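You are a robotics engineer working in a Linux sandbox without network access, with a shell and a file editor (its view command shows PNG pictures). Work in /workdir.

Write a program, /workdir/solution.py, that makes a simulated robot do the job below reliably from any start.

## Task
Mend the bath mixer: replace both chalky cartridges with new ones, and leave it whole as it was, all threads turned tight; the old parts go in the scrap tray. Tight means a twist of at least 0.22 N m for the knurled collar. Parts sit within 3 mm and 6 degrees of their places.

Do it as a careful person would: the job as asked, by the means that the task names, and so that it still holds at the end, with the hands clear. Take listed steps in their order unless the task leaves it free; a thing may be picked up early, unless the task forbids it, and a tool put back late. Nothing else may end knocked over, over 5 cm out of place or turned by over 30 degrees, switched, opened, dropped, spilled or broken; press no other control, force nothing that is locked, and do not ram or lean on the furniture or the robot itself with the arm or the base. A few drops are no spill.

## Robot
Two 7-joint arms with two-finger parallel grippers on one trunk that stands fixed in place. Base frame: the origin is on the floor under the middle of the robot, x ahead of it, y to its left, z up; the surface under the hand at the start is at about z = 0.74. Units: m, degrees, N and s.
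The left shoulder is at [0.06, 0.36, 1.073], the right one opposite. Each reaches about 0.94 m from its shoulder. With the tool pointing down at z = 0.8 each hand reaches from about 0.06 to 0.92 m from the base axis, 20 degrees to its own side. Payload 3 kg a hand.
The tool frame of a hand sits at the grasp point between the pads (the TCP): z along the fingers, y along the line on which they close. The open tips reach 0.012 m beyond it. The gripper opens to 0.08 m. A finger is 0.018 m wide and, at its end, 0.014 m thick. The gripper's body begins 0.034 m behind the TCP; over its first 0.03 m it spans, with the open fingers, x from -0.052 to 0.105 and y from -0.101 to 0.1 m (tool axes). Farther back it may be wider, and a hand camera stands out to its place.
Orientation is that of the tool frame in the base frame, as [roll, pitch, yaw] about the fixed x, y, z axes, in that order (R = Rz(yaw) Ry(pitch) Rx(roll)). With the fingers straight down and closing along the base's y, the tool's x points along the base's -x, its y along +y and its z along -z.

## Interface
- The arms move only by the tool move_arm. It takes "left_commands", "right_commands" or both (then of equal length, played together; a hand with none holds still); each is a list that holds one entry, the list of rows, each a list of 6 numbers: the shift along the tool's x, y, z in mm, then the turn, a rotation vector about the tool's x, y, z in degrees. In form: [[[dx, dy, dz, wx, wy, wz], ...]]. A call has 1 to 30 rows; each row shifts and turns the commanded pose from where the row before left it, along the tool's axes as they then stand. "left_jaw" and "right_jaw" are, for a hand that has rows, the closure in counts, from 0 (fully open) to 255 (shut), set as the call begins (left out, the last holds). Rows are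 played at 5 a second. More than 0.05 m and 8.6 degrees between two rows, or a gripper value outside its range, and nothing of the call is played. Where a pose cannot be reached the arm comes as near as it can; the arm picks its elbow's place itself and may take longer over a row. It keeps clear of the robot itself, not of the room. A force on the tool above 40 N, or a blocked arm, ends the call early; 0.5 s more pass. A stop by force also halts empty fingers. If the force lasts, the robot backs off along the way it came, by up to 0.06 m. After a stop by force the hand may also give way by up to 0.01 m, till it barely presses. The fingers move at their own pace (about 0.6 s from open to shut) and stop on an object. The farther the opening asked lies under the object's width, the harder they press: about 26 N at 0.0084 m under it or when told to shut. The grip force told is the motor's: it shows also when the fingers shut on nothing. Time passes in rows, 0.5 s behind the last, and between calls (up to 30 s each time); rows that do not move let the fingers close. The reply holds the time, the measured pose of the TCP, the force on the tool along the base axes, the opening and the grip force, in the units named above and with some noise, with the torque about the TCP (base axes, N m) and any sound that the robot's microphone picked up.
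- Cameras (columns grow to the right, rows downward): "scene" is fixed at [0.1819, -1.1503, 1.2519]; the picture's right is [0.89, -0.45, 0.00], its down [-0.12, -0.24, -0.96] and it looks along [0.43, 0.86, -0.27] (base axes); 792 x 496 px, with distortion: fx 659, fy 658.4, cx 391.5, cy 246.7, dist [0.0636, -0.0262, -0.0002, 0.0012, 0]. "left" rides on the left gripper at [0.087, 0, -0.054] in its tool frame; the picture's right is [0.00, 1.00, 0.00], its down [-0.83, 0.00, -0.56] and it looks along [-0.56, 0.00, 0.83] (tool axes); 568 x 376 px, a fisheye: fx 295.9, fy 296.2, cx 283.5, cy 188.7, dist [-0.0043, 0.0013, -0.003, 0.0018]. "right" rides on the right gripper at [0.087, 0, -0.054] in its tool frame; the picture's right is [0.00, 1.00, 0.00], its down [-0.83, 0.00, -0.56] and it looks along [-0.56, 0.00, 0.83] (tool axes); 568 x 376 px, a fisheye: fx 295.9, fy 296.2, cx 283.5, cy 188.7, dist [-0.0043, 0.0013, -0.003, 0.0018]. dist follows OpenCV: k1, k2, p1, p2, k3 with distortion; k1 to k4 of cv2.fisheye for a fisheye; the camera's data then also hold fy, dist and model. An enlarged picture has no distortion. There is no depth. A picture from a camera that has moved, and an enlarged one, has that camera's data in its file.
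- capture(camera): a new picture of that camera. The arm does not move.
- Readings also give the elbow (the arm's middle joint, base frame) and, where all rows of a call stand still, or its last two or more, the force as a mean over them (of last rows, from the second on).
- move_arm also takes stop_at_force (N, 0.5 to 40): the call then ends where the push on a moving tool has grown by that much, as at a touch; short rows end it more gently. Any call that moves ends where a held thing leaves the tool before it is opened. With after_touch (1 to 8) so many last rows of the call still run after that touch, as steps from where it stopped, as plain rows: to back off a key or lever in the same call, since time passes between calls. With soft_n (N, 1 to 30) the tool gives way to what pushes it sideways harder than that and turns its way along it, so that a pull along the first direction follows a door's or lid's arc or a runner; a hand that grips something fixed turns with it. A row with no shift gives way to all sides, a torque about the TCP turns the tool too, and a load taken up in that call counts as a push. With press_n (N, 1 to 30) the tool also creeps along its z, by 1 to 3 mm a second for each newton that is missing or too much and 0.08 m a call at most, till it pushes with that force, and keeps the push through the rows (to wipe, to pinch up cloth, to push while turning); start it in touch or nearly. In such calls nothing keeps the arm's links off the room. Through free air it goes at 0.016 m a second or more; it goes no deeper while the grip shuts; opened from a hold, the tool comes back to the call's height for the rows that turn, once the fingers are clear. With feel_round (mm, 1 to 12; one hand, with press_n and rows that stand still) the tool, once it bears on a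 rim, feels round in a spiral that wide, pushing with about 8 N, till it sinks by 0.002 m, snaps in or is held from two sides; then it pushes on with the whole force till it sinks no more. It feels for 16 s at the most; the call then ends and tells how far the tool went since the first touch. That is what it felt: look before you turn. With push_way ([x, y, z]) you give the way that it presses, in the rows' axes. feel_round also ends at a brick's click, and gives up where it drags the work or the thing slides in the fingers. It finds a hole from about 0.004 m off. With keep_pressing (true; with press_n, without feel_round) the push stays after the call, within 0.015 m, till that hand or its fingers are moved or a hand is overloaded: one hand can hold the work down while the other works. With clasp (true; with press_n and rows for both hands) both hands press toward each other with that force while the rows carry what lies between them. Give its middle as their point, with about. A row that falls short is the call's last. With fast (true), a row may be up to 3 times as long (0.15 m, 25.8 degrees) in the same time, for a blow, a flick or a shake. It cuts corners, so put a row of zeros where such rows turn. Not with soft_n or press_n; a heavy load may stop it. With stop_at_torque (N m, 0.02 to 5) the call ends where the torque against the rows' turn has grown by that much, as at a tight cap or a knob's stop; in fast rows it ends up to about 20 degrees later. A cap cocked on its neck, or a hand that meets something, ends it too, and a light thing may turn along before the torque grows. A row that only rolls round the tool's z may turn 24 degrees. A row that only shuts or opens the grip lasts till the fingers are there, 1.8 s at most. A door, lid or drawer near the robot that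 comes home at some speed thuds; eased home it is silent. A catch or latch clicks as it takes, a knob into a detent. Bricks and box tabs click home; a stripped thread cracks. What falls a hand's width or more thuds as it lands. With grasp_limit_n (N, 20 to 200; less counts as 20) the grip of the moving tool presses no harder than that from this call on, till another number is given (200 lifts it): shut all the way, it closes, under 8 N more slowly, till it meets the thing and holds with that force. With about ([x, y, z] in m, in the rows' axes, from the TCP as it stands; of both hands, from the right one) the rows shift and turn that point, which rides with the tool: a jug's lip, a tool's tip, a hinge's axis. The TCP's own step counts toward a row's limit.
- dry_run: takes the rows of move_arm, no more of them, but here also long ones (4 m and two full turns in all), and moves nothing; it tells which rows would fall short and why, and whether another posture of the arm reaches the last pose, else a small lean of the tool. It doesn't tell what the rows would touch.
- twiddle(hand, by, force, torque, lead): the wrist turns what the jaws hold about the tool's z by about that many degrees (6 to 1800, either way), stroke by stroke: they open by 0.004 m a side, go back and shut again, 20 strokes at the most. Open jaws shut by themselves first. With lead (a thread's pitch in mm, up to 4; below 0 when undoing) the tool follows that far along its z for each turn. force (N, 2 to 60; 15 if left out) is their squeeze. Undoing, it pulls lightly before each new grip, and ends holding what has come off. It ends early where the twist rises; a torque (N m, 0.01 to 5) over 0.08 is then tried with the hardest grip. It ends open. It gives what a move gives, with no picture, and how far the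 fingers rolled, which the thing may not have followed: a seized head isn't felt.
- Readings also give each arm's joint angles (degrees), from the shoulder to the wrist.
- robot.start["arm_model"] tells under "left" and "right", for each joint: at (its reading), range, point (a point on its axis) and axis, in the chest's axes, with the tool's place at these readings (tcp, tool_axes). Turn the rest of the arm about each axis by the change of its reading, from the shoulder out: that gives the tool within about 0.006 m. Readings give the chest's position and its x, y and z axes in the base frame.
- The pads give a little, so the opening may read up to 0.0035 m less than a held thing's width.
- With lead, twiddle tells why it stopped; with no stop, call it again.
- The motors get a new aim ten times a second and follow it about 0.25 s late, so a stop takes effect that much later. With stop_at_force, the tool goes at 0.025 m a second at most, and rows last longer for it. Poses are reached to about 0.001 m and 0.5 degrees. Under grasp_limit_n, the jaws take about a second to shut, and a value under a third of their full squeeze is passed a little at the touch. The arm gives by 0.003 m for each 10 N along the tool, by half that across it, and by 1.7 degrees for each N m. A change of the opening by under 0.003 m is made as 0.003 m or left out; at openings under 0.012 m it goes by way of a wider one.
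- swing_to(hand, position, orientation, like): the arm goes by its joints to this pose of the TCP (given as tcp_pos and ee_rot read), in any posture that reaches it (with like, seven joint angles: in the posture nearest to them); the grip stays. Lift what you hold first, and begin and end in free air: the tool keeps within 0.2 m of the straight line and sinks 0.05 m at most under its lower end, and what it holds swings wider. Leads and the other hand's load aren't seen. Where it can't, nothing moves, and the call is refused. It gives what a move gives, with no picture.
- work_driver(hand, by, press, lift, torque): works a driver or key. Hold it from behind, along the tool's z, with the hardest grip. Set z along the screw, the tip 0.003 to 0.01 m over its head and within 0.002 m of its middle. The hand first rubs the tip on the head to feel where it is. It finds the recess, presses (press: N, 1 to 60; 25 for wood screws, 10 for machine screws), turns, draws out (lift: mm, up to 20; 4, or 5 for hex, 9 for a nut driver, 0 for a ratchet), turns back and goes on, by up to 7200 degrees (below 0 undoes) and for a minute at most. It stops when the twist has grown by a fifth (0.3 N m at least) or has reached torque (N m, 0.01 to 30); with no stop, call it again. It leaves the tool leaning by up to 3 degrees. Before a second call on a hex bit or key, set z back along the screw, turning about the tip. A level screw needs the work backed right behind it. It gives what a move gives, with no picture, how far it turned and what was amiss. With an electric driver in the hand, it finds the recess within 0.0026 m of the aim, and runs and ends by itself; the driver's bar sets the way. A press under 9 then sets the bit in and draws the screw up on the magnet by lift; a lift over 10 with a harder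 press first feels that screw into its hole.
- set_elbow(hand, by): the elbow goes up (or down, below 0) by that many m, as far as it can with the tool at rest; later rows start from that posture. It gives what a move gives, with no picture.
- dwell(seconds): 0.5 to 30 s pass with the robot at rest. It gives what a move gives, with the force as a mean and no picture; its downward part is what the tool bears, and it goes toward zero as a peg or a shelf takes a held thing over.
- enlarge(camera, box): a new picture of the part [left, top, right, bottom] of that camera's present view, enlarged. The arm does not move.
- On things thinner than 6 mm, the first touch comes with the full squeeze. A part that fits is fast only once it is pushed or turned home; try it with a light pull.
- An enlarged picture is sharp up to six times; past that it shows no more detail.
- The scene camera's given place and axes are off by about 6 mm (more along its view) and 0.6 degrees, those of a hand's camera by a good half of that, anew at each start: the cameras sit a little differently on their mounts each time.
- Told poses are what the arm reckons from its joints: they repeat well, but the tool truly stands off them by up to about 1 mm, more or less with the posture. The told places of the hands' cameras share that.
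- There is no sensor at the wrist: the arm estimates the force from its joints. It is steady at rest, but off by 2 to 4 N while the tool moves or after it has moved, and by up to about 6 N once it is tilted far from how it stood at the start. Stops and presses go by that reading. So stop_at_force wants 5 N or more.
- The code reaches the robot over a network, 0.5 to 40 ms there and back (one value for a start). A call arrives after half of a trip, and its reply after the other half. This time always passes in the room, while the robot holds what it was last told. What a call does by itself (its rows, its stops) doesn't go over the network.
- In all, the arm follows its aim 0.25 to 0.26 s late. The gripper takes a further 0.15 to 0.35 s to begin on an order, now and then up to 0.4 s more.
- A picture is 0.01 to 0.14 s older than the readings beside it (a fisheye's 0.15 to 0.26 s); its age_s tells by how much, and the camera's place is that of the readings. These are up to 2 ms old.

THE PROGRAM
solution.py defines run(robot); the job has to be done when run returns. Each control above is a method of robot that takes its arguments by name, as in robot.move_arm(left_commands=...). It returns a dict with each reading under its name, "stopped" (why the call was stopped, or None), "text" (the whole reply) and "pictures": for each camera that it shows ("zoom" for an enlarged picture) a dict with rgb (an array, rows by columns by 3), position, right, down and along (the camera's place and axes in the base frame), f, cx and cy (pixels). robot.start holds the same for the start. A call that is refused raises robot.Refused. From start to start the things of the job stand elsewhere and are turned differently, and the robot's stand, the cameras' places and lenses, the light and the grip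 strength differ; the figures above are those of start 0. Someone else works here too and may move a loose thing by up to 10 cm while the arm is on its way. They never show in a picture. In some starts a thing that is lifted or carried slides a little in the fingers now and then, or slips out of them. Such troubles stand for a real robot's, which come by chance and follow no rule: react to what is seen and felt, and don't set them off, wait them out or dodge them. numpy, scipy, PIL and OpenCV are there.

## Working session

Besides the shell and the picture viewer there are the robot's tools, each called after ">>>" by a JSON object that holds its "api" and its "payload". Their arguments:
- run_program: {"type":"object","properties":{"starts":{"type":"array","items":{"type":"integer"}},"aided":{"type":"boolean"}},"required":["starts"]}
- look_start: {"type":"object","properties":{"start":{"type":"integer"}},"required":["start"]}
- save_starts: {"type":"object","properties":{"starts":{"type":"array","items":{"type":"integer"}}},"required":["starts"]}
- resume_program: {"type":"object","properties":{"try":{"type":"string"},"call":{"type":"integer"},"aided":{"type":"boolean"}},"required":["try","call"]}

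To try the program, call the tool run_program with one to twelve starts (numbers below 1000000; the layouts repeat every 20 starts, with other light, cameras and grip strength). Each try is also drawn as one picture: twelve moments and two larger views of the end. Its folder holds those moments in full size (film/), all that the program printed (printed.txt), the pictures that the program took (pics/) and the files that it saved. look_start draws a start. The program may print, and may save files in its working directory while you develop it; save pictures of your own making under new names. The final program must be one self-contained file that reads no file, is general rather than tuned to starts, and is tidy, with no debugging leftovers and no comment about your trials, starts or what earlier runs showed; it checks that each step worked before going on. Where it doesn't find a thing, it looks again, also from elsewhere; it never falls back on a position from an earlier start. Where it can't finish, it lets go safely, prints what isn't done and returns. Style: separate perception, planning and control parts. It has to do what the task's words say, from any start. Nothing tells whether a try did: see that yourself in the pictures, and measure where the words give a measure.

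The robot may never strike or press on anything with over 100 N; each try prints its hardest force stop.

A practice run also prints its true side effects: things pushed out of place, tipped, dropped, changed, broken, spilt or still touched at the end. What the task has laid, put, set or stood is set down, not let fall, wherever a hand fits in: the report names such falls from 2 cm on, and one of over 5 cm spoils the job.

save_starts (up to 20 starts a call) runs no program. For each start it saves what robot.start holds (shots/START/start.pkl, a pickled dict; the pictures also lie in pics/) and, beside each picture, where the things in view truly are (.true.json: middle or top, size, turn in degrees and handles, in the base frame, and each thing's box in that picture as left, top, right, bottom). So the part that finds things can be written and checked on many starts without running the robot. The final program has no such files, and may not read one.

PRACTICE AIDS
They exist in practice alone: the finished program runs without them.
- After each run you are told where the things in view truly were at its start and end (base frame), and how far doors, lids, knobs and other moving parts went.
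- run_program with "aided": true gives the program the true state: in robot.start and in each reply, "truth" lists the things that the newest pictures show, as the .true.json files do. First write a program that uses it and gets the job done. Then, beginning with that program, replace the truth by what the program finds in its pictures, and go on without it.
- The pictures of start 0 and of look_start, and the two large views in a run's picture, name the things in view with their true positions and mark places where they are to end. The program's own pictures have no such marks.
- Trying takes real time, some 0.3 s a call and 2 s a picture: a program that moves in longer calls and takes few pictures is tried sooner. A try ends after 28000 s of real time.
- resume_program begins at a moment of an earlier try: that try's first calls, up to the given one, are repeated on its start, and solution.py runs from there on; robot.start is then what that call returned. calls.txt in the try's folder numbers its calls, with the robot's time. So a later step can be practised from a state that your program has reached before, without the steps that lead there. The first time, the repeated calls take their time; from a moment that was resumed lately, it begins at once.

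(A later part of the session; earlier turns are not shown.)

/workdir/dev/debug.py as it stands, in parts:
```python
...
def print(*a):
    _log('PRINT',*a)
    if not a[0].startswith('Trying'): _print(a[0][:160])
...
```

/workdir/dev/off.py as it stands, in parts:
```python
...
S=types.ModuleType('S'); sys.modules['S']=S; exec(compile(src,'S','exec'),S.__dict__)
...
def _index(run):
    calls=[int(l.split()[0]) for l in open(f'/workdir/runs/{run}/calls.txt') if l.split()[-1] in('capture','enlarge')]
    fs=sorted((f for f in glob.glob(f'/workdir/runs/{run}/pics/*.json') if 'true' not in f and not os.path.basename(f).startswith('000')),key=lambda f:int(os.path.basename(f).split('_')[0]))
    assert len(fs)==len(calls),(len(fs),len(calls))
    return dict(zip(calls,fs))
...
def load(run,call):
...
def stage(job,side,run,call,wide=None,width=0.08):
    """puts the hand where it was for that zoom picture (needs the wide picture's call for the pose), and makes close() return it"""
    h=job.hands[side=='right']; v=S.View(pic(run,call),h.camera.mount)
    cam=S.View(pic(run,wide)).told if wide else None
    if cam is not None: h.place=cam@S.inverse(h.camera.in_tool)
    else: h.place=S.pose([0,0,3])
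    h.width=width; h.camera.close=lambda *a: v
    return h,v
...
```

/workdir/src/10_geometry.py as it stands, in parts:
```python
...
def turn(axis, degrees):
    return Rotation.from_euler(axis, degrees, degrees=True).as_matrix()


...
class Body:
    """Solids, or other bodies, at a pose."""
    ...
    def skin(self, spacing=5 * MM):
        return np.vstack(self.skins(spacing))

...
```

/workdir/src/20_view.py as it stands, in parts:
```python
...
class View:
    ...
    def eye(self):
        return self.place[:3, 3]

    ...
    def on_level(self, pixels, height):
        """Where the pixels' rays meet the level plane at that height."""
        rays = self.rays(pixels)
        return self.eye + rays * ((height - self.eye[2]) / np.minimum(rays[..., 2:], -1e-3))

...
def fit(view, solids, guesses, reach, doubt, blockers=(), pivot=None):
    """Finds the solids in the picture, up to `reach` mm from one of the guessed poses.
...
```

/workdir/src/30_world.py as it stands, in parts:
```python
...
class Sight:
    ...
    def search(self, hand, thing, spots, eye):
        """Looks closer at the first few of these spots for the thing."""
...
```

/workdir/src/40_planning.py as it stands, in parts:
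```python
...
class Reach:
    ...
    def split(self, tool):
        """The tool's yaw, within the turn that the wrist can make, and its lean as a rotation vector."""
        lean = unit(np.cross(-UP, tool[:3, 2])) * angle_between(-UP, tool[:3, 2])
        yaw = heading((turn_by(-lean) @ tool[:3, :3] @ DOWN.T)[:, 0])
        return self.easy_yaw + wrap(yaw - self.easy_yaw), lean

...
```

View /workdir/tmp/a.png

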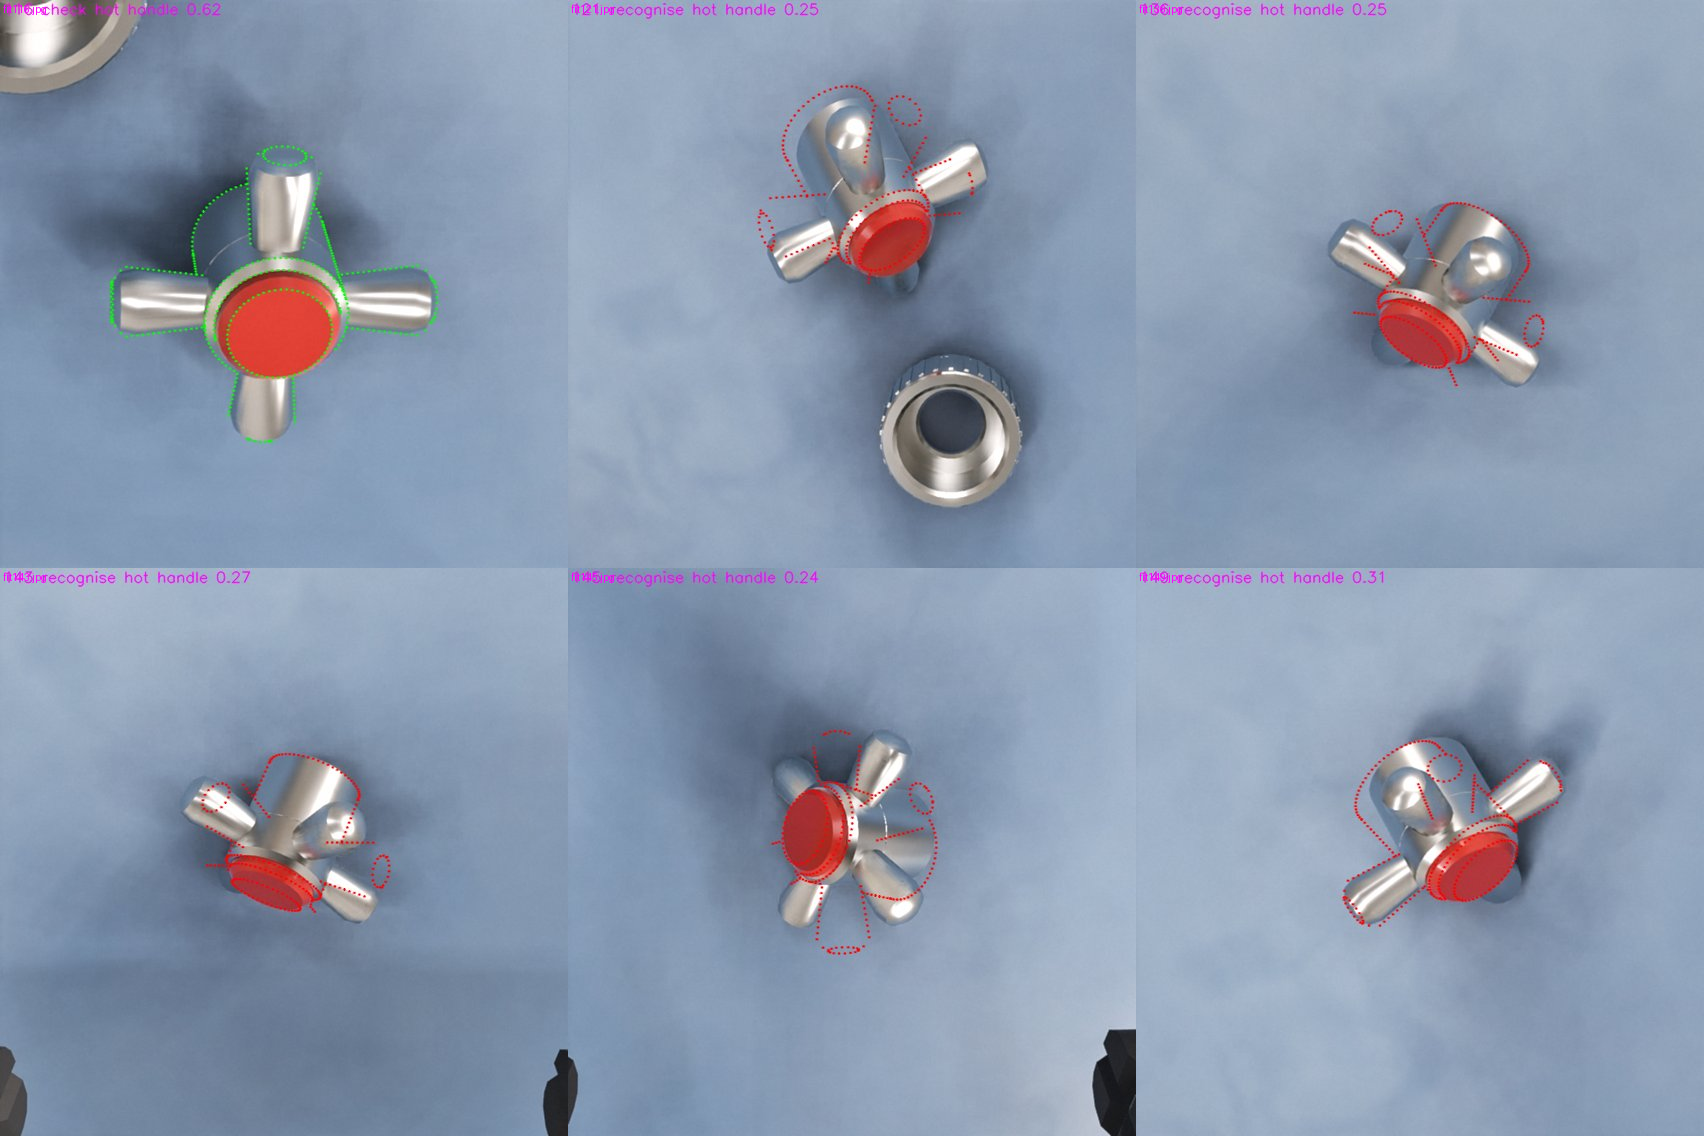

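```bash
cd /workdir && grep -H "recognise\|check " runs/0{26,27,28,29,30,31,32,33,34}*/log.txt | python3 -c "
import sys,re
for l in sys.stdin:
    m=re.search(r'runs/(.*?)/log.txt:\[(\d+) .*fit(\d+) (\w+) (.*?) sup ([\d.]+) (\[.*?\]) tilt ([\d.]+)',l)
    if m and float(m[6])>=0.55 and 10<float(m[8])<170: print(m[1],m[2],m[3],m[4],m[5],m[6],m[7],m[8])
" | awk '{print}' | head -120; python3 - <<'E'
import sys; sys.path.insert(0,'/workdir/dev')
from off import *
sk=S.Body(S.HANDLE,np.eye(4)).skin(0.001)
for spin in (0,11,22.5,34,45):
    t=np.arange(1,180,0.5); h=[-( (S.turn('y',a)@S.turn('z',spin)@(sk-[0,0,0.018]).T)[2].min()) for a in t]
    h=np.array(h); print(spin,[(t[i],round(h[i]*1000,1)) for i in range(1,len(t)-1) if h[i]<h[i-1] and h[i]<=h[i+1]])
E
```

```text
026_start1 290 90 recognise old hot cartridge 0.68 [ 0.5973 -0.0759  0.7512] 81.4
026_start1 296 91 check old hot cartridge 0.76 [ 0.5973 -0.0757  0.7504] 80.3
026_start13 100 46 recognise cold handle 0.55 [ 0.4855 -0.1093  0.7485] 62.4
026_start13 336 104 recognise new cartridge 0.68 [ 0.7914 -0.0096  0.7483] 80.4
026_start13 342 105 check new cartridge 0.68 [ 0.7897 -0.0105  0.7497] 80.6
026_start13 1255 164 check cold handle 0.62 [ 0.4852 -0.1095  0.7515] 62.1
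026_start13 1272 167 check cold handle 0.58 [ 0.4565 -0.2379  0.7511] 62.3
026_start13 1279 168 check cold handle 0.60 [ 0.4563 -0.2379  0.7512] 62.3
026_start13 1294 171 check cold handle 0.58 [ 0.4553 -0.2403  0.7504] 61.1
026_start13 1301 172 check cold handle 0.61 [ 0.4552 -0.2402  0.7505] 61.0
026_start14 310 125 recognise old cold cartridge 0.65 [ 0.7782 -0.1155  0.7507] 80.9
026_start14 320 126 check old cold cartridge 0.59 [ 0.7785 -0.1174  0.746 ] 81.3
026_start14 391 139 check old cold cartridge 0.67 [ 0.6068 -0.1549  0.7511] 81.0
026_start15 529 136 recognise hot handle 0.57 [0.5585 0.0275 0.7484] 61.9
026_start15 556 139 check hot handle 0.60 [0.4719 0.2237 0.749 ] 61.2
026_start15 603 147 check cold handle 0.67 [ 0.4888 -0.2022  0.7515] 62.3
026_start15 619 150 check cold handle 0.61 [ 0.4958 -0.2219  0.7516] 61.0
026_start15 626 151 check cold handle 0.64 [ 0.4961 -0.2217  0.7509] 61.1
026_start15 637 152 check cold handle 0.60 [ 0.4889 -0.2219  0.7516] 61.3
026_start15 650 153 check cold handle 0.68 [ 0.4814 -0.222   0.7486] 61.1
026_start18 498 134 recognise hot collar 0.55 [0.7062 0.2677 0.7667] 132.8
026_start18 631 202 recognise cold handle 0.55 [ 0.3298 -0.1726  0.7506] 60.8
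026_start18 665 211 recognise hot handle 0.72 [ 0.3303 -0.1722  0.7511] 62.4
026_start18 672 212 check hot handle 0.65 [ 0.3312 -0.1706  0.7511] 62.2
026_start18 694 214 check hot handle 0.71 [ 0.3355 -0.184   0.7505] 61.2
026_start18 891 281 recognise cold collar 0.60 [ 0.6287 -0.1207  0.7602] 87.8
026_start18 927 311 recognise cold collar 0.68 [0.702  0.2593 0.7643] 153.7
026_start18 946 326 recognise cold collar 0.67 [0.7022 0.2577 0.7645] 152.6
029_start2 307 100 recognise hot collar 0.58 [ 0.7504 -0.1219  0.7481] 21.3
029_start4 296 94 recognise old cold cartridge 0.69 [0.7523 0.0111 0.7693] 116.0
029_start4 518 213 recognise old cold cartridge 0.58 [0.7364 0.002  0.8005] 159.0
029_start4 718 315 recognise old cold cartridge 0.62 [ 0.7369 -0.0094  0.801 ] 158.2
029_start4 865 384 recognise old cold cartridge 0.69 [0.7411 0.0027 0.8007] 157.3
029_start4 1038 459 recognise old cold cartridge 0.59 [ 0.7203 -0.0048  0.7875] 134.0
029_start4 1592 790 recognise old cold cartridge 0.61 [0.7235 0.0202 0.7678] 111.9
029_start4 1774 902 recognise old cold cartridge 0.58 [0.7308 0.0216 0.7673] 111.9
029_start4 1915 975 recognise old cold cartridge 0.61 [ 0.8489 -0.0214  0.7497] 80.2
029_start4 1923 977 recognise old cold cartridge 0.67 [ 0.8471 -0.0218  0.7508] 79.8
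029_start4 1925 978 check old cold cartridge 0.68 [ 0.8471 -0.0212  0.7497] 80.1
029_start4 1952 987 recognise old cold cartridge 0.64 [ 0.8523 -0.0224  0.7503] 80.5
029_start4 1961 993 check old cold cartridge 0.68 [ 0.8518 -0.0219  0.7502] 80.3
029_start4 1976 995 recognise old cold cartridge 0.68 [ 0.857  -0.0345  0.7506] 80.3
029_start4 1981 997 recognise old cold cartridge 0.70 [ 0.8569 -0.0346  0.7502] 80.2
029_start4 1983 998 check old cold cartridge 0.68 [ 0.8566 -0.0344  0.7502] 80.5
029_start4 2003 1002 recognise old cold cartridge 0.70 [ 0.5422 -0.2508  0.7498] 80.0
029_start4 2009 1003 check old cold cartridge 0.73 [ 0.5421 -0.251   0.7503] 80.2
029_start4 2445 1091 check cold handle 0.69 [ 0.5615 -0.0626  0.7513] 62.2
030_start4 436 92 check cold handle 0.64 [ 0.5611 -0.063   0.752 ] 63.0
031_start21 544 151 check hot collar 0.63 [0.5004 0.324  0.7609] 90.0
034_start46 580 167 recognise hot handle 0.57 [0.6668 0.1302 0.7745] 131.4
034_start46 865 312 recognise hot handle 0.60 [0.6647 0.131  0.7736] 131.4
034_start47 138 63 recognise cold handle 0.61 [0.5108 0.1086 0.7481] 62.5
034_start47 158 69 recognise hot handle 0.55 [0.5307 0.2998 0.7481] 62.6
034_start47 164 72 recognise hot handle 0.61 [0.531  0.2994 0.7494] 62.7
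034_start47 539 147 check hot handle 0.62 [0.5304 0.3    0.7493] 62.3
034_start47 585 155 check cold handle 0.63 [0.5093 0.1086 0.7501] 62.5
034_start50 254 80 recognise old cold cartridge 0.70 [ 0.68   -0.2767  0.751 ] 81.3
034_start50 261 82 check old cold cartridge 0.70 [ 0.6792 -0.2763  0.7512] 81.3
034_start50 275 84 check old cold cartridge 0.69 [ 0.3865 -0.3027  0.7512] 81.2
034_start50 282 85 check old cold cartridge 0.70 [ 0.387  -0.3028  0.7512] 81.2
034_start50 310 91 check old cold cartridge 0.71 [ 0.6197 -0.3856  0.7552] 81.2
034_start50 332 96 recognise old hot cartridge 0.62 [ 0.5206 -0.015   0.7496] 82.2
034_start50 338 97 check old hot cartridge 0.75 [ 0.5201 -0.0161  0.7502] 80.4
034_start50 359 102 recognise old hot cartridge 0.69 [ 0.4972 -0.2984  0.7498] 80.0
034_start50 365 103 check old hot cartridge 0.71 [ 0.4966 -0.2987  0.7504] 80.2
034_start50 648 152 recognise hot handle 0.60 [0.5795 0.1181 0.7486] 62.3
034_start50 654 155 recognise hot handle 0.62 [0.579  0.1183 0.7498] 62.3
034_start50 660 158 recognise hot handle 0.62 [0.5788 0.1174 0.7484] 62.3
034_start50 666 159 check hot handle 0.66 [0.5783 0.117  0.7504] 62.3
034_start50 681 160 check hot handle 0.69 [0.4833 0.1992 0.7497] 60.9
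034_start50 688 161 check hot handle 0.68 [0.4825 0.1993 0.7502] 61.0
034_start50 803 187 check cold handle 0.67 [ 0.5351 -0.1507  0.75  ] 62.4
034_start51 284 90 recognise old cold cartridge 0.71 [ 0.7045 -0.1542  0.7612] 104.9
034_start51 292 92 check old cold cartridge 0.73 [ 0.7041 -0.1546  0.761 ] 105.1
034_start51 322 99 recognise old cold cartridge 0.67 [ 0.5862 -0.2356  0.7527] 80.8
034_start51 459 194 check new cartridge 0.64 [0.5307 0.0836 0.7495] 81.3
0 [(np.float64(48.5), np.float64(21.3))]
11 [(np.float64(49.0), np.float64(21.2))]
22.5 [(np.float64(51.5), np.float64(21.0))]
34 [(np.float64(55.5), np.float64(20.5))]
45 [(np.float64(62.0), np.float64(19.5))]grep: runs/027*/log.txt: No such file or directory
```

```bash
cd /workdir && cat > dev/oddposes.py <<'E'
import sys,time,re,pickle; sys.path.insert(0,'/workdir/dev')
from off import *
import off
def cases():
    out=[]
    for run in sorted(os.listdir('/workdir/runs')):
        if run[:3] not in('026','029','034'): continue
        try: off._index(run)
        except Exception as e: continue
        seen=[]
        for l in open(f'/workdir/runs/{run}/log.txt'):
            m=re.search(r'^\[(\d+) .*fit(\d+) (recognise|check) (.*?) sup ([\d.]+) \[(.*?)\] tilt ([\d.]+) yaw (\S+)',l)
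            if not m: continue
            p=np.array(m[6].split(),float); tilt=float(m[7]); sup=float(m[5])
            odd=run=='034_start46' and np.linalg.norm(p[:2]-[0.408,0.158])<0.008 and 50<tilt<65
            if odd or sup>=0.58 and 10<tilt<110 and p[2]<0.765:
                if sum(np.linalg.norm(p-q)<0.01 for q in seen)<(9 if odd else 1): out.append((run,int(m[1]),m[4],p,tilt,sup)); seen.append(p)
    return out
def setup(c):
    run,call,name,p,tilt,sup=c
    job=load(run,call); h,v=stage(job,'right',run,call)
    things=[t for t in job.world.parts if t.name==name]
    thing=min(things,key=lambda t:(not t.lost,np.linalg.norm(t.middle-p)))
    for t in job.world.parts:
        if isinstance(t.holder,S.Hand) or t is not thing and t.holder not in job.world.taps and np.linalg.norm(t.middle-p)<0.03: t.lost=True
    thing.lost=True
    spot=v.on_level(np.array([v.size/2]),0.755)[0]
    return job,h,v,thing,spot
if __name__=='__main__':
    for c in cases(): print(c)
E
python3 dev/oddposes.py | wc -l; python3 dev/oddposes.py | cut -c1-120 | head -60
```

```text
42
('026_start1', 290, 'old hot cartridge', array([ 0.5973, -0.0759,  0.7512]), 81.4, 0.68)
('026_start13', 336, 'new cartridge', array([ 0.7914, -0.0096,  0.7483]), 80.4, 0.68)
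('026_start13', 1255, 'cold handle', array([ 0.4852, -0.1095,  0.7515]), 62.1, 0.62)
('026_start13', 1272, 'cold handle', array([ 0.4565, -0.2379,  0.7511]), 62.3, 0.58)
('026_start14', 310, 'old cold cartridge', array([ 0.7782, -0.1155,  0.7507]), 80.9, 0.65)
('026_start14', 391, 'old cold cartridge', array([ 0.6068, -0.1549,  0.7511]), 81.0, 0.67)
('026_start15', 556, 'hot handle', array([0.4719, 0.2237, 0.749 ]), 61.2, 0.6)
('026_start15', 603, 'cold handle', array([ 0.4888, -0.2022,  0.7515]), 62.3, 0.67)
('026_start15', 619, 'cold handle', array([ 0.4958, -0.2219,  0.7516]), 61.0, 0.61)
('026_start15', 650, 'cold handle', array([ 0.4814, -0.222 ,  0.7486]), 61.1, 0.68)
('026_start18', 665, 'hot handle', array([ 0.3303, -0.1722,  0.7511]), 62.4, 0.72)
('026_start18', 694, 'hot handle', array([ 0.3355, -0.184 ,  0.7505]), 61.2, 0.71)
('026_start18', 891, 'cold collar', array([ 0.6287, -0.1207,  0.7602]), 87.8, 0.6)
('029_start2', 307, 'hot collar', array([ 0.7504, -0.1219,  0.7481]), 21.3, 0.58)
('029_start4', 1915, 'old cold cartridge', array([ 0.8489, -0.0214,  0.7497]), 80.2, 0.61)
('029_start4', 1976, 'old cold cartridge', array([ 0.857 , -0.0345,  0.7506]), 80.3, 0.68)
('029_start4', 2003, 'old cold cartridge', array([ 0.5422, -0.2508,  0.7498]), 80.0, 0.7)
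('029_start4', 2445, 'cold handle', array([ 0.5615, -0.0626,  0.7513]), 62.2, 0.69)
('034_start46', 455, 'hot handle', array([0.4064, 0.1602, 0.7498]), 58.2, 0.25)
('034_start46', 510, 'hot handle', array([0.4103, 0.1611, 0.7489]), 57.3, 0.25)
('034_start46', 521, 'hot handle', array([0.4094, 0.1581, 0.7507]), 58.4, 0.27)
('034_start46', 527, 'hot handle', array([0.4111, 0.1625, 0.75  ]), 58.1, 0.24)
('034_start46', 539, 'hot handle', array([0.4064, 0.1551, 0.7489]), 58.7, 0.31)
('034_start46', 550, 'hot handle', array([0.4049, 0.1601, 0.7504]), 57.3, 0.29)
('034_start46', 572, 'hot handle', array([0.4077, 0.1575, 0.7501]), 59.5, 0.26)
('034_start46', 579, 'hot handle', array([0.4067, 0.1601, 0.7505]), 54.6, 0.31)
('034_start46', 654, 'hot handle', array([0.4102, 0.1609, 0.7492]), 58.4, 0.25)
('034_start46', 671, 'hot handle', array([0.4113, 0.1638, 0.7502]), 60.5, 0.25)
('034_start46', 722, 'hot handle', array([0.4057, 0.1521, 0.7508]), 58.2, 0.29)
('034_start47', 138, 'cold handle', array([0.5108, 0.1086, 0.7481]), 62.5, 0.61)
('034_start47', 164, 'hot handle', array([0.531 , 0.2994, 0.7494]), 62.7, 0.61)
('034_start50', 254, 'old cold cartridge', array([ 0.68  , -0.2767,  0.751 ]), 81.3, 0.7)
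('034_start50', 275, 'old cold cartridge', array([ 0.3865, -0.3027,  0.7512]), 81.2, 0.69)
('034_start50', 310, 'old cold cartridge', array([ 0.6197, -0.3856,  0.7552]), 81.2, 0.71)
('034_start50', 332, 'old hot cartridge', array([ 0.5206, -0.015 ,  0.7496]), 82.2, 0.62)
('034_start50', 359, 'old hot cartridge', array([ 0.4972, -0.2984,  0.7498]), 80.0, 0.69)
('034_start50', 648, 'hot handle', array([0.5795, 0.1181, 0.7486]), 62.3, 0.6)
('034_start50', 681, 'hot handle', array([0.4833, 0.1992, 0.7497]), 60.9, 0.69)
('034_start50', 803, 'cold handle', array([ 0.5351, -0.1507,  0.75  ]), 62.4, 0.67)
('034_start51', 284, 'old cold cartridge', array([ 0.7045, -0.1542,  0.7612]), 104.9, 0.71)
('034_start51', 322, 'old cold cartridge', array([ 0.5862, -0.2356,  0.7527]), 80.8, 0.67)
('034_start51', 459, 'new cartridge', array([0.5307, 0.0836, 0.7495]), 81.3, 0.64)
```

```bash
cd /workdir && ls && wc -l src/*.py && cat src/00_head.py src/10_geometry.py src/15_shapes.py
```

```text
build.sh
dev
exp
pics
runs
shots
solution.py
src
src_bak_020
src_bak_023
src_bak_026
src_bak_030
src_bak_033
start0
tmp
    30 src/00_head.py
   214 src/10_geometry.py
   103 src/15_shapes.py
   256 src/20_view.py
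   483 src/30_world.py
   403 src/40_planning.py
   136 src/50_control.py
   558 src/60_job.py
  2183 total
"""Mend the bath mixer: swap both chalky cartridges for new ones.

The robot takes off the handles and the collars and parks them on the table, pulls the old cartridges
for the scrap tray, and builds the taps up again in the leaflet's order: cartridges, collars, handles.

Things are found by fitting their shapes to the edges in the hand cameras' pictures, and each part is
looked at before it is taken, in the fingers, and after it is let go.  A part that has slipped or has
been moved is sought again; one that has fallen over is stood up, if need be with the other hand's help.

The file has five parts: geometry, perception, planning, control and the job itself.
Lengths are in metres unless a name or a comment says mm; angles are in degrees.
"""
import contextlib
import functools
import heapq
import itertools
from dataclasses import dataclass

import cv2
import numpy as np
from scipy.optimize import least_squares
from scipy.spatial.transform import Rotation

MM = 0.001
UP = np.array([0.0, 0.0, 1.0])


class Trouble(Exception):
    """A step did not work out."""


# ======================================================================================================
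# Geometry: poses, solids, and the shapes of the things
# ======================================================================================================

def pose(position=(0, 0, 0), rotation=np.eye(3)):
    matrix = np.eye(4)
    matrix[:3, :3], matrix[:3, 3] = rotation, position
    return matrix


def turn(axis, degrees):
    return Rotation.from_euler(axis, degrees, degrees=True).as_matrix()


def turn_by(rotation_vector):
    return Rotation.from_rotvec(rotation_vector, degrees=True).as_matrix()


def apply(matrix, points):
    return np.asarray(points) @ matrix[:3, :3].T + matrix[:3, 3]


def inverse(matrix):
    return pose(-matrix[:3, :3].T @ matrix[:3, 3], matrix[:3, :3].T)


def shifted(matrix, offset):
    return pose(matrix[:3, 3] + offset, matrix[:3, :3])


def lifted(matrix, height):
    return shifted(matrix, UP * height)


def spun(matrix, degrees):
    """The pose turned about its own z axis."""
    return matrix @ pose(rotation=turn("z", degrees))


def swivelled(matrix, point, degrees, axis=UP):
    """The pose turned about a line through a point."""
    return pose(point, turn_by(axis * degrees)) @ shifted(matrix, -point)


def backed(tool, distance):
    """The pose drawn back along its own z axis."""
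    return tool @ pose(-UP * distance)


def turn_onto(start, end):
    """The least turn that takes one direction into another."""
    return Rotation.align_vectors([end], [start])[0].as_matrix()


def nudge(step):
    """A small motion, given as three shifts in mm and a rotation vector."""
    return pose(np.asarray(step[:3]) * MM, turn_by(step[3:]))


def unit(vectors):
    return vectors / (np.linalg.norm(vectors, axis=-1, keepdims=True) + 1e-12)


def wrap(degrees, period=360.0):
    return (degrees + period / 2) % period - period / 2


def heading(vector):
    return float(np.degrees(np.arctan2(vector[1], vector[0])))


def angle_between(a, b):
    return float(np.degrees(np.arctan2(np.linalg.norm(np.cross(a, b)), np.dot(a, b))))


def level_distance(a, b):
    return float(np.linalg.norm(np.subtract(a[:2], b[:2])))


def lattice(*axes):
    return np.stack(np.meshgrid(*axes, indexing="ij"), -1).reshape(-1, len(axes))


class Lathe:
    """A solid turned about its z axis.  Outside and bore are lists of (radius, height) in mm."""

    def __init__(self, outside, bore=(), place=np.eye(4), rims=None, flanks=True):
        self.outside = np.array(outside, float) * MM
        self.bore = np.array(bore, float).reshape(-1, 2) * MM
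        self.place, self.flanks = place, flanks
        self.rims = np.vstack([self.outside, self.bore]) if rims is None else np.reshape(rims, (-1, 2)) * MM

    @staticmethod
    def _radius_at(profile, height):
        rising = profile[:, 1] + 1e-7 * np.arange(len(profile))
        return np.interp(height, rising, profile[:, 0], left=-1.0, right=-1.0)

    def contains(self, points, skin):
        local = apply(inverse(self.place), points)
        radius, height = np.hypot(local[..., 0], local[..., 1]), local[..., 2]
        inside = np.ones(radius.shape, bool)
        for level in (height - skin, height + skin):
            inside &= radius < self._radius_at(self.outside, level) - skin
            if len(self.bore):
                inside &= radius > self._radius_at(self.bore, level) + skin
        return inside

    def distance(self, points):
        """Distance to the stack of cylinders that encloses the solid."""
        local = apply(inverse(self.place), points)
        radius, height = np.hypot(local[..., 0], local[..., 1]), local[..., 2]
        nearest = np.full(radius.shape, np.inf)
        for (r0, h0), (r1, h1) in zip(self.outside, self.outside[1:]):
            if h1 > h0:
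                across, along = radius - max(r0, r1), np.maximum(h0 - height, height - h1)
                outside = np.hypot(np.maximum(across, 0), np.maximum(along, 0))
                nearest = np.minimum(nearest, outside + np.minimum(np.maximum(across, along), 0))
        return nearest

    def edges(self, eye, spacing):
        """Points and tangents along the rims, and along the flanks as seen from the eye."""
        points, tangents = [np.zeros((0, 3))], [np.zeros((0, 3))]
        for radius, height in self.rims:
            angles = np.linspace(0, 2 * np.pi, max(8, int(2 * np.pi * radius / spacing)), endpoint=False)
            points.append(np.c_[radius * np.cos(angles), radius * np.sin(angles), np.full(len(angles), height)])
            tangents.append(np.c_[-np.sin(angles), np.cos(angles), np.zeros(len(angles))])
        eye = apply(inverse(self.place), eye)
        for (r0, h0), (r1, h1) in zip(self.outside, self.outside[1:]):
            if not self.flanks or h1 - h0 < 2 * MM:
                continue
            grazing = (r0 + (r1 - r0) / (h1 - h0) * (eye[2] - h0)) / (np.hypot(eye[0], eye[1]) + 1e-9)
            if abs(grazing) >= 1:
                continue
            count = max(1, int((h1 - h0) / spacing))
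            share = ((np.arange(count) + 0.5) / count)[:, None]
            for side in (1, -1):
                angle = np.arctan2(eye[1], eye[0]) + side * np.arccos(grazing)
                low, high = (np.array([r * np.cos(angle), r * np.sin(angle), h]) for r, h in ((r0, h0), (r1, h1)))
                points.append(low + share * (high - low))
                tangents.append(np.tile(unit(high - low), (count, 1)))
        return apply(self.place, np.vstack(points)), np.vstack(tangents) @ self.place[:3, :3].T

    @functools.cache
    def skins(self, spacing):
        """Points on the outside, in one array for each solid."""
        rings = []
        for start, end in zip(self.outside, self.outside[1:]):
            for radius, height in np.linspace(start, end, 2 + int(np.linalg.norm(end - start) / spacing)):
                angles = np.linspace(0, 2 * np.pi, max(8, int(2 * np.pi * radius / spacing)), endpoint=False)
                rings.append(np.c_[radius * np.cos(angles), radius * np.sin(angles), np.full(len(angles), height)])
        return [apply(self.place, np.unique(np.vstack(rings), axis=0))]


class Box:
    """A box between two corners, given in mm, with its upright edges rounded by `corner` mm."""

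    def __init__(self, low, high, place=np.eye(4), corner=0.0):
        low, high = np.array(low) * MM, np.array(high) * MM
        self.half, self.corner = (high - low) / 2, corner * MM
        self.place = place @ pose((low + high) / 2)

    def distance(self, points):
        gap = np.abs(apply(inverse(self.place), points)) - self.half + [self.corner, self.corner, 0]
        across = (np.hypot(np.maximum(gap[..., 0], 0), np.maximum(gap[..., 1], 0))
                  + np.minimum(np.maximum(gap[..., 0], gap[..., 1]), 0) - self.corner)
        along = gap[..., 2]
        return np.hypot(np.maximum(across, 0), np.maximum(along, 0)) + np.minimum(np.maximum(across, along), 0)

    def contains(self, points, skin):
        return self.distance(points) < -skin

    def edges(self, eye, spacing):
        """Points and tangents along the straight edges of the top and the bottom."""
        points, tangents = [], []
        for along, side, level in itertools.product((0, 1), (-1, 1), (-1, 1)):
            length = self.half[along] - self.corner
            line = np.tile(self.half * [side, side, level], (max(2, int(2 * length / spacing)), 1))
            line[:, along] = np.linspace(-length, length, len(line) + 2)[1:-1]
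            points.append(line)
            tangents.append(np.tile(np.eye(3)[along], (len(line), 1)))
        return apply(self.place, np.vstack(points)), np.vstack(tangents) @ self.place[:3, :3].T

    @functools.cache
    def skins(self, spacing):
        grid = lattice(*(np.linspace(-half, half, 2 + int(2 * half / spacing)) for half in self.half))
        return [apply(self.place, grid[np.isclose(np.abs(grid), self.half).any(axis=1)])]


@dataclass
class Body:
    """Solids, or other bodies, at a pose."""
    solids: tuple
    place: np.ndarray

    def contains(self, points, skin):
        local = apply(inverse(self.place), points)
        return np.any([solid.contains(local, skin) for solid in self.solids], axis=0)

    def distance(self, points):
        local = apply(inverse(self.place), points)
        return np.min([solid.distance(local) for solid in self.solids], axis=0)

    def skins(self, spacing):
        return [apply(self.place, skin) for solid in self.solids for skin in solid.skins(spacing)]

    def skin(self, spacing=5 * MM):
        return np.vstack(self.skins(spacing))

    def edges(self, eye, spacing):
        found = [solid.edges(apply(inverse(self.place), eye), spacing) for solid in self.solids]
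        points, tangents = (np.vstack(part) for part in zip(*found))
        return apply(self.place, points), tangents @ self.place[:3, :3].T


def rod(start, end, radius):
    """A round bar between two points, all in mm."""
    along = np.subtract(end, start)
    place = pose(np.array(start) * MM, turn_onto(UP, along))
    return Lathe([(radius, 0), (radius, np.linalg.norm(along))], place=place, rims=[])


# The loose parts have their origin in the middle of their underside.
CARTRIDGE = (Lathe([(9.5, 0), (9.5, 24), (13.5, 24), (13.5, 27.3), (12.9, 27.9), (9, 27.9), (9, 44.9), (8, 45.9),
                    (4, 45.9), (4, 63), (3, 64)],
                   rims=[(9.5, 0), (9.5, 3.5), (13.5, 24), (13.5, 27.3), (9, 27.9), (9, 44.9), (8, 45.9), (4, 45.9),
                         (4, 63), (3, 64)]),)
COLLAR = (Lathe([(19.35, 0), (20.1, 0.75), (20.1, 18), (19.1, 19)],
                [(16.7, 0), (15.5, 1.25), (15.5, 16), (10.6, 16), (9.4, 17.2), (9.4, 18.5), (9.9, 19)],
                rims=[(19.35, 0), (16.7, 0), (15.5, 1.25), (20.1, 0.75), (10.6, 16), (9.4, 17.2), (20.1, 18),
                      (19.1, 19), (9.9, 19)]),)
HANDLE = (Lathe([(12.5, 0), (12.5, 28.4), (11, 29.9), (11, 32), (9, 33)],
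                rims=[(5.65, 0), (12.5, 0), (12.5, 28.4), (11, 29.9), (9, 33)]),
          *(Lathe([(4.5, 11), (6.25, 26.4), (3.6, 28.5)], rims=[(3.6, 28.5)],
                  place=pose(UP * 21.9 * MM, turn("z", angle) @ turn("y", 90))) for angle in (0, 90, 180, 270)))

# The fixtures have their origin on the table.  The mixer's y axis points to the hot tap, its spout along -x.
PILLAR = (Lathe([(28.2, 20), (21.1, 26.1), (21.1, 67.6), (20.1, 68.6), (15.15, 68.6), (15.15, 82.9), (14.1, 84)],
                [(10.2, 60), (10.2, 82.75), (11.45, 84)],
                rims=[(28.2, 20), (21.1, 26.1), (21.2, 59.25), (21.2, 65.25), (20.1, 68.6), (15.15, 82.9), (14.1, 84),
                      (10.2, 82.75), (11.45, 84)]),)
BOARD = (Box((-50, -128, 0), (50, 128, 20)),)
PIPES = (rod((0, -56, 47), (0, 56, 47), 17), rod((-12, 0, 52), (-78, 0, 68), 10.5),
         rod((-76, 0, 69), (-102, 0, 60), 10.5), rod((-100, 0, 64), (-107, 0, 35), 10.5))
TAP_SPACING = 0.150
TRAY = (Box((-60, -65, 0), (60, 65, 25), corner=12),)
TRAY_FLOOR = 4 * MM
HOLLOW_TRAY = (Box((-60, -65, 0), (60, 65, 4)),
               *(Box((-60, y - 2, 0), (60, y + 2, 25)) for y in (-63, 63)),
               *(Box((x - 2, -65, 0), (x + 2, 65, 25)) for x in (-58, 58)))
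BLOCK = (Box((-55, -25, 0), (55, 25, 18)),)
LEAFLET = (Box((0, -210, -1), (298, 210, 0), place=pose(rotation=turn("y", -63))),)
LEAFLET_STAND = (Box((105, -210, 0), (195, 210, 190)),)

# Room for what is not made out: a thing on the table, and a part that hangs askew on a tap.
STRAY = (Lathe([(25, 0), (25, 65)]),)
PERCH = (Lathe([(20, 84), (55, 130), (25, 152)]),)

# The hand, in the tool frame; a finger has its pad in the plane y = 0.
FINGER = (Box((-9.5, 0, -10), (9.5, 14, 12)), Box((-10.5, 4, -22), (10.5, 21, -8)), Box((-11, 10, -36), (11, 27, -18)))
PALM = (Box((-21, -102, -58), (21, 102, -34)),)
WRIST = (Box((-26, -103, -72), (26, 103, -56)), Box((-33, -103, -135), (33, 103, -70)),
         Box((-53, -15, -78), (-20, 15, -45)), Box((77, -14, -85), (105, 14, -51)),
         rod((25, 0, -100), (88, 0, -68), 8), rod((0, 0, -100), (0, 0, -320), 55))
JOINT = (Lathe([(0, -75), (38, -65), (65, -38), (75, 0)]),)    # the lower half of a ball round the wrist's middle


def jaws(opening):
    return (*PALM, *(Body(FINGER, spun(np.eye(4), side) @ pose((0, opening / 2, 0))) for side in (0, 180)))


@dataclass(frozen=True)
class Grasp:
    """Where the fingers take a part."""
    height: float          # of the point on the part's axis that comes between the pads
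    width: float           # of the part there
    beyond: float = 0.0    # how far beyond the TCP that point lies


@dataclass(frozen=True, eq=False)
class Kind:
    """What is known of one kind of thing.  Heights are those of its underside."""
    solids: tuple
    height: float
    period: float = 0.0     # it looks the same again after this turn about its axis; 0 if it is round
    marks: tuple = ()       # solids whose outside shows its colour
    falls: tuple = ()       # the tilts at which it may come to lie
    settles: tuple = ()     # tilts from which it surely sinks upright by itself
    grasps: tuple = ()      # the first is the one to fit it by
    low_grasps: tuple = ()  # further ones, for when it lies
    ends: tuple = ()        # the heights near its ends at which the fingers still get a hold of it
    entry: float = 0.0      # the height on a tap at which a narrow fit begins,
    rest: float = 0.0       # the one down to which it is pushed,
    seat: float = 0.0       # and the one at which it belongs
    push: float = 0.0       # in N

    def resting(self, position, yaw=0.0, tilt=0.0):
        """Its pose with its middle straight over that point of a level surface, on which it rests."""
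        rotation = turn("z", yaw) @ turn("y", tilt) @ turn("z", self.period / 2 if tilt else 0)
        lowest = Body(self.solids, pose(rotation=rotation)).skin()[:, 2].min()
        return pose(position - rotation[:, 2] * [1, 1, 0] * self.height / 2 - UP * lowest, rotation)


CARTRIDGES = Kind(CARTRIDGE, 64 * MM,
                  marks=(Lathe([(9.6, 6), (9.6, 22)]), Lathe([(12.5, 28.1), (10, 28.1)]),
                         Lathe([(9.2, 30), (9.2, 44)]), Lathe([(7.5, 46.1), (5, 46.1)])),
                  falls=(81, 90, 104), grasps=(Grasp(42.5 * MM, 18 * MM), Grasp(59.5 * MM, 8 * MM)),
                  low_grasps=(Grasp(12 * MM, 19 * MM),), ends=(2 * MM, 60 * MM),
                  entry=84 * MM, rest=60 * MM, seat=60 * MM, push=27)
COLLARS = Kind(COLLAR, 19 * MM, falls=(180, 90), settles=(20, 35), grasps=(Grasp(13 * MM, 40 * MM, 7.5 * MM),),
               entry=90 * MM, rest=77.5 * MM, seat=71.5 * MM, push=7)
HANDLES = Kind(HANDLE, 33 * MM, period=90, marks=(Lathe([(2, 33.2), (7, 33.2)]),),
               falls=(180, 59, 155), settles=(15,), grasps=(Grasp(20 * MM, 31 * MM),),
               entry=124 * MM, rest=106 * MM, seat=106 * MM, push=18)
PILLARS = Kind(PILLAR, 84 * MM)
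TRAYS = Kind(TRAY, 25 * MM, period=180, marks=(Box((-40, -40, 25.2), (40, 40, 25.4)),))
BLOCKS = Kind(BLOCK, 18 * MM, period=180, marks=(Box((-50, -20, 18.2), (50, 20, 18.4)),))
```

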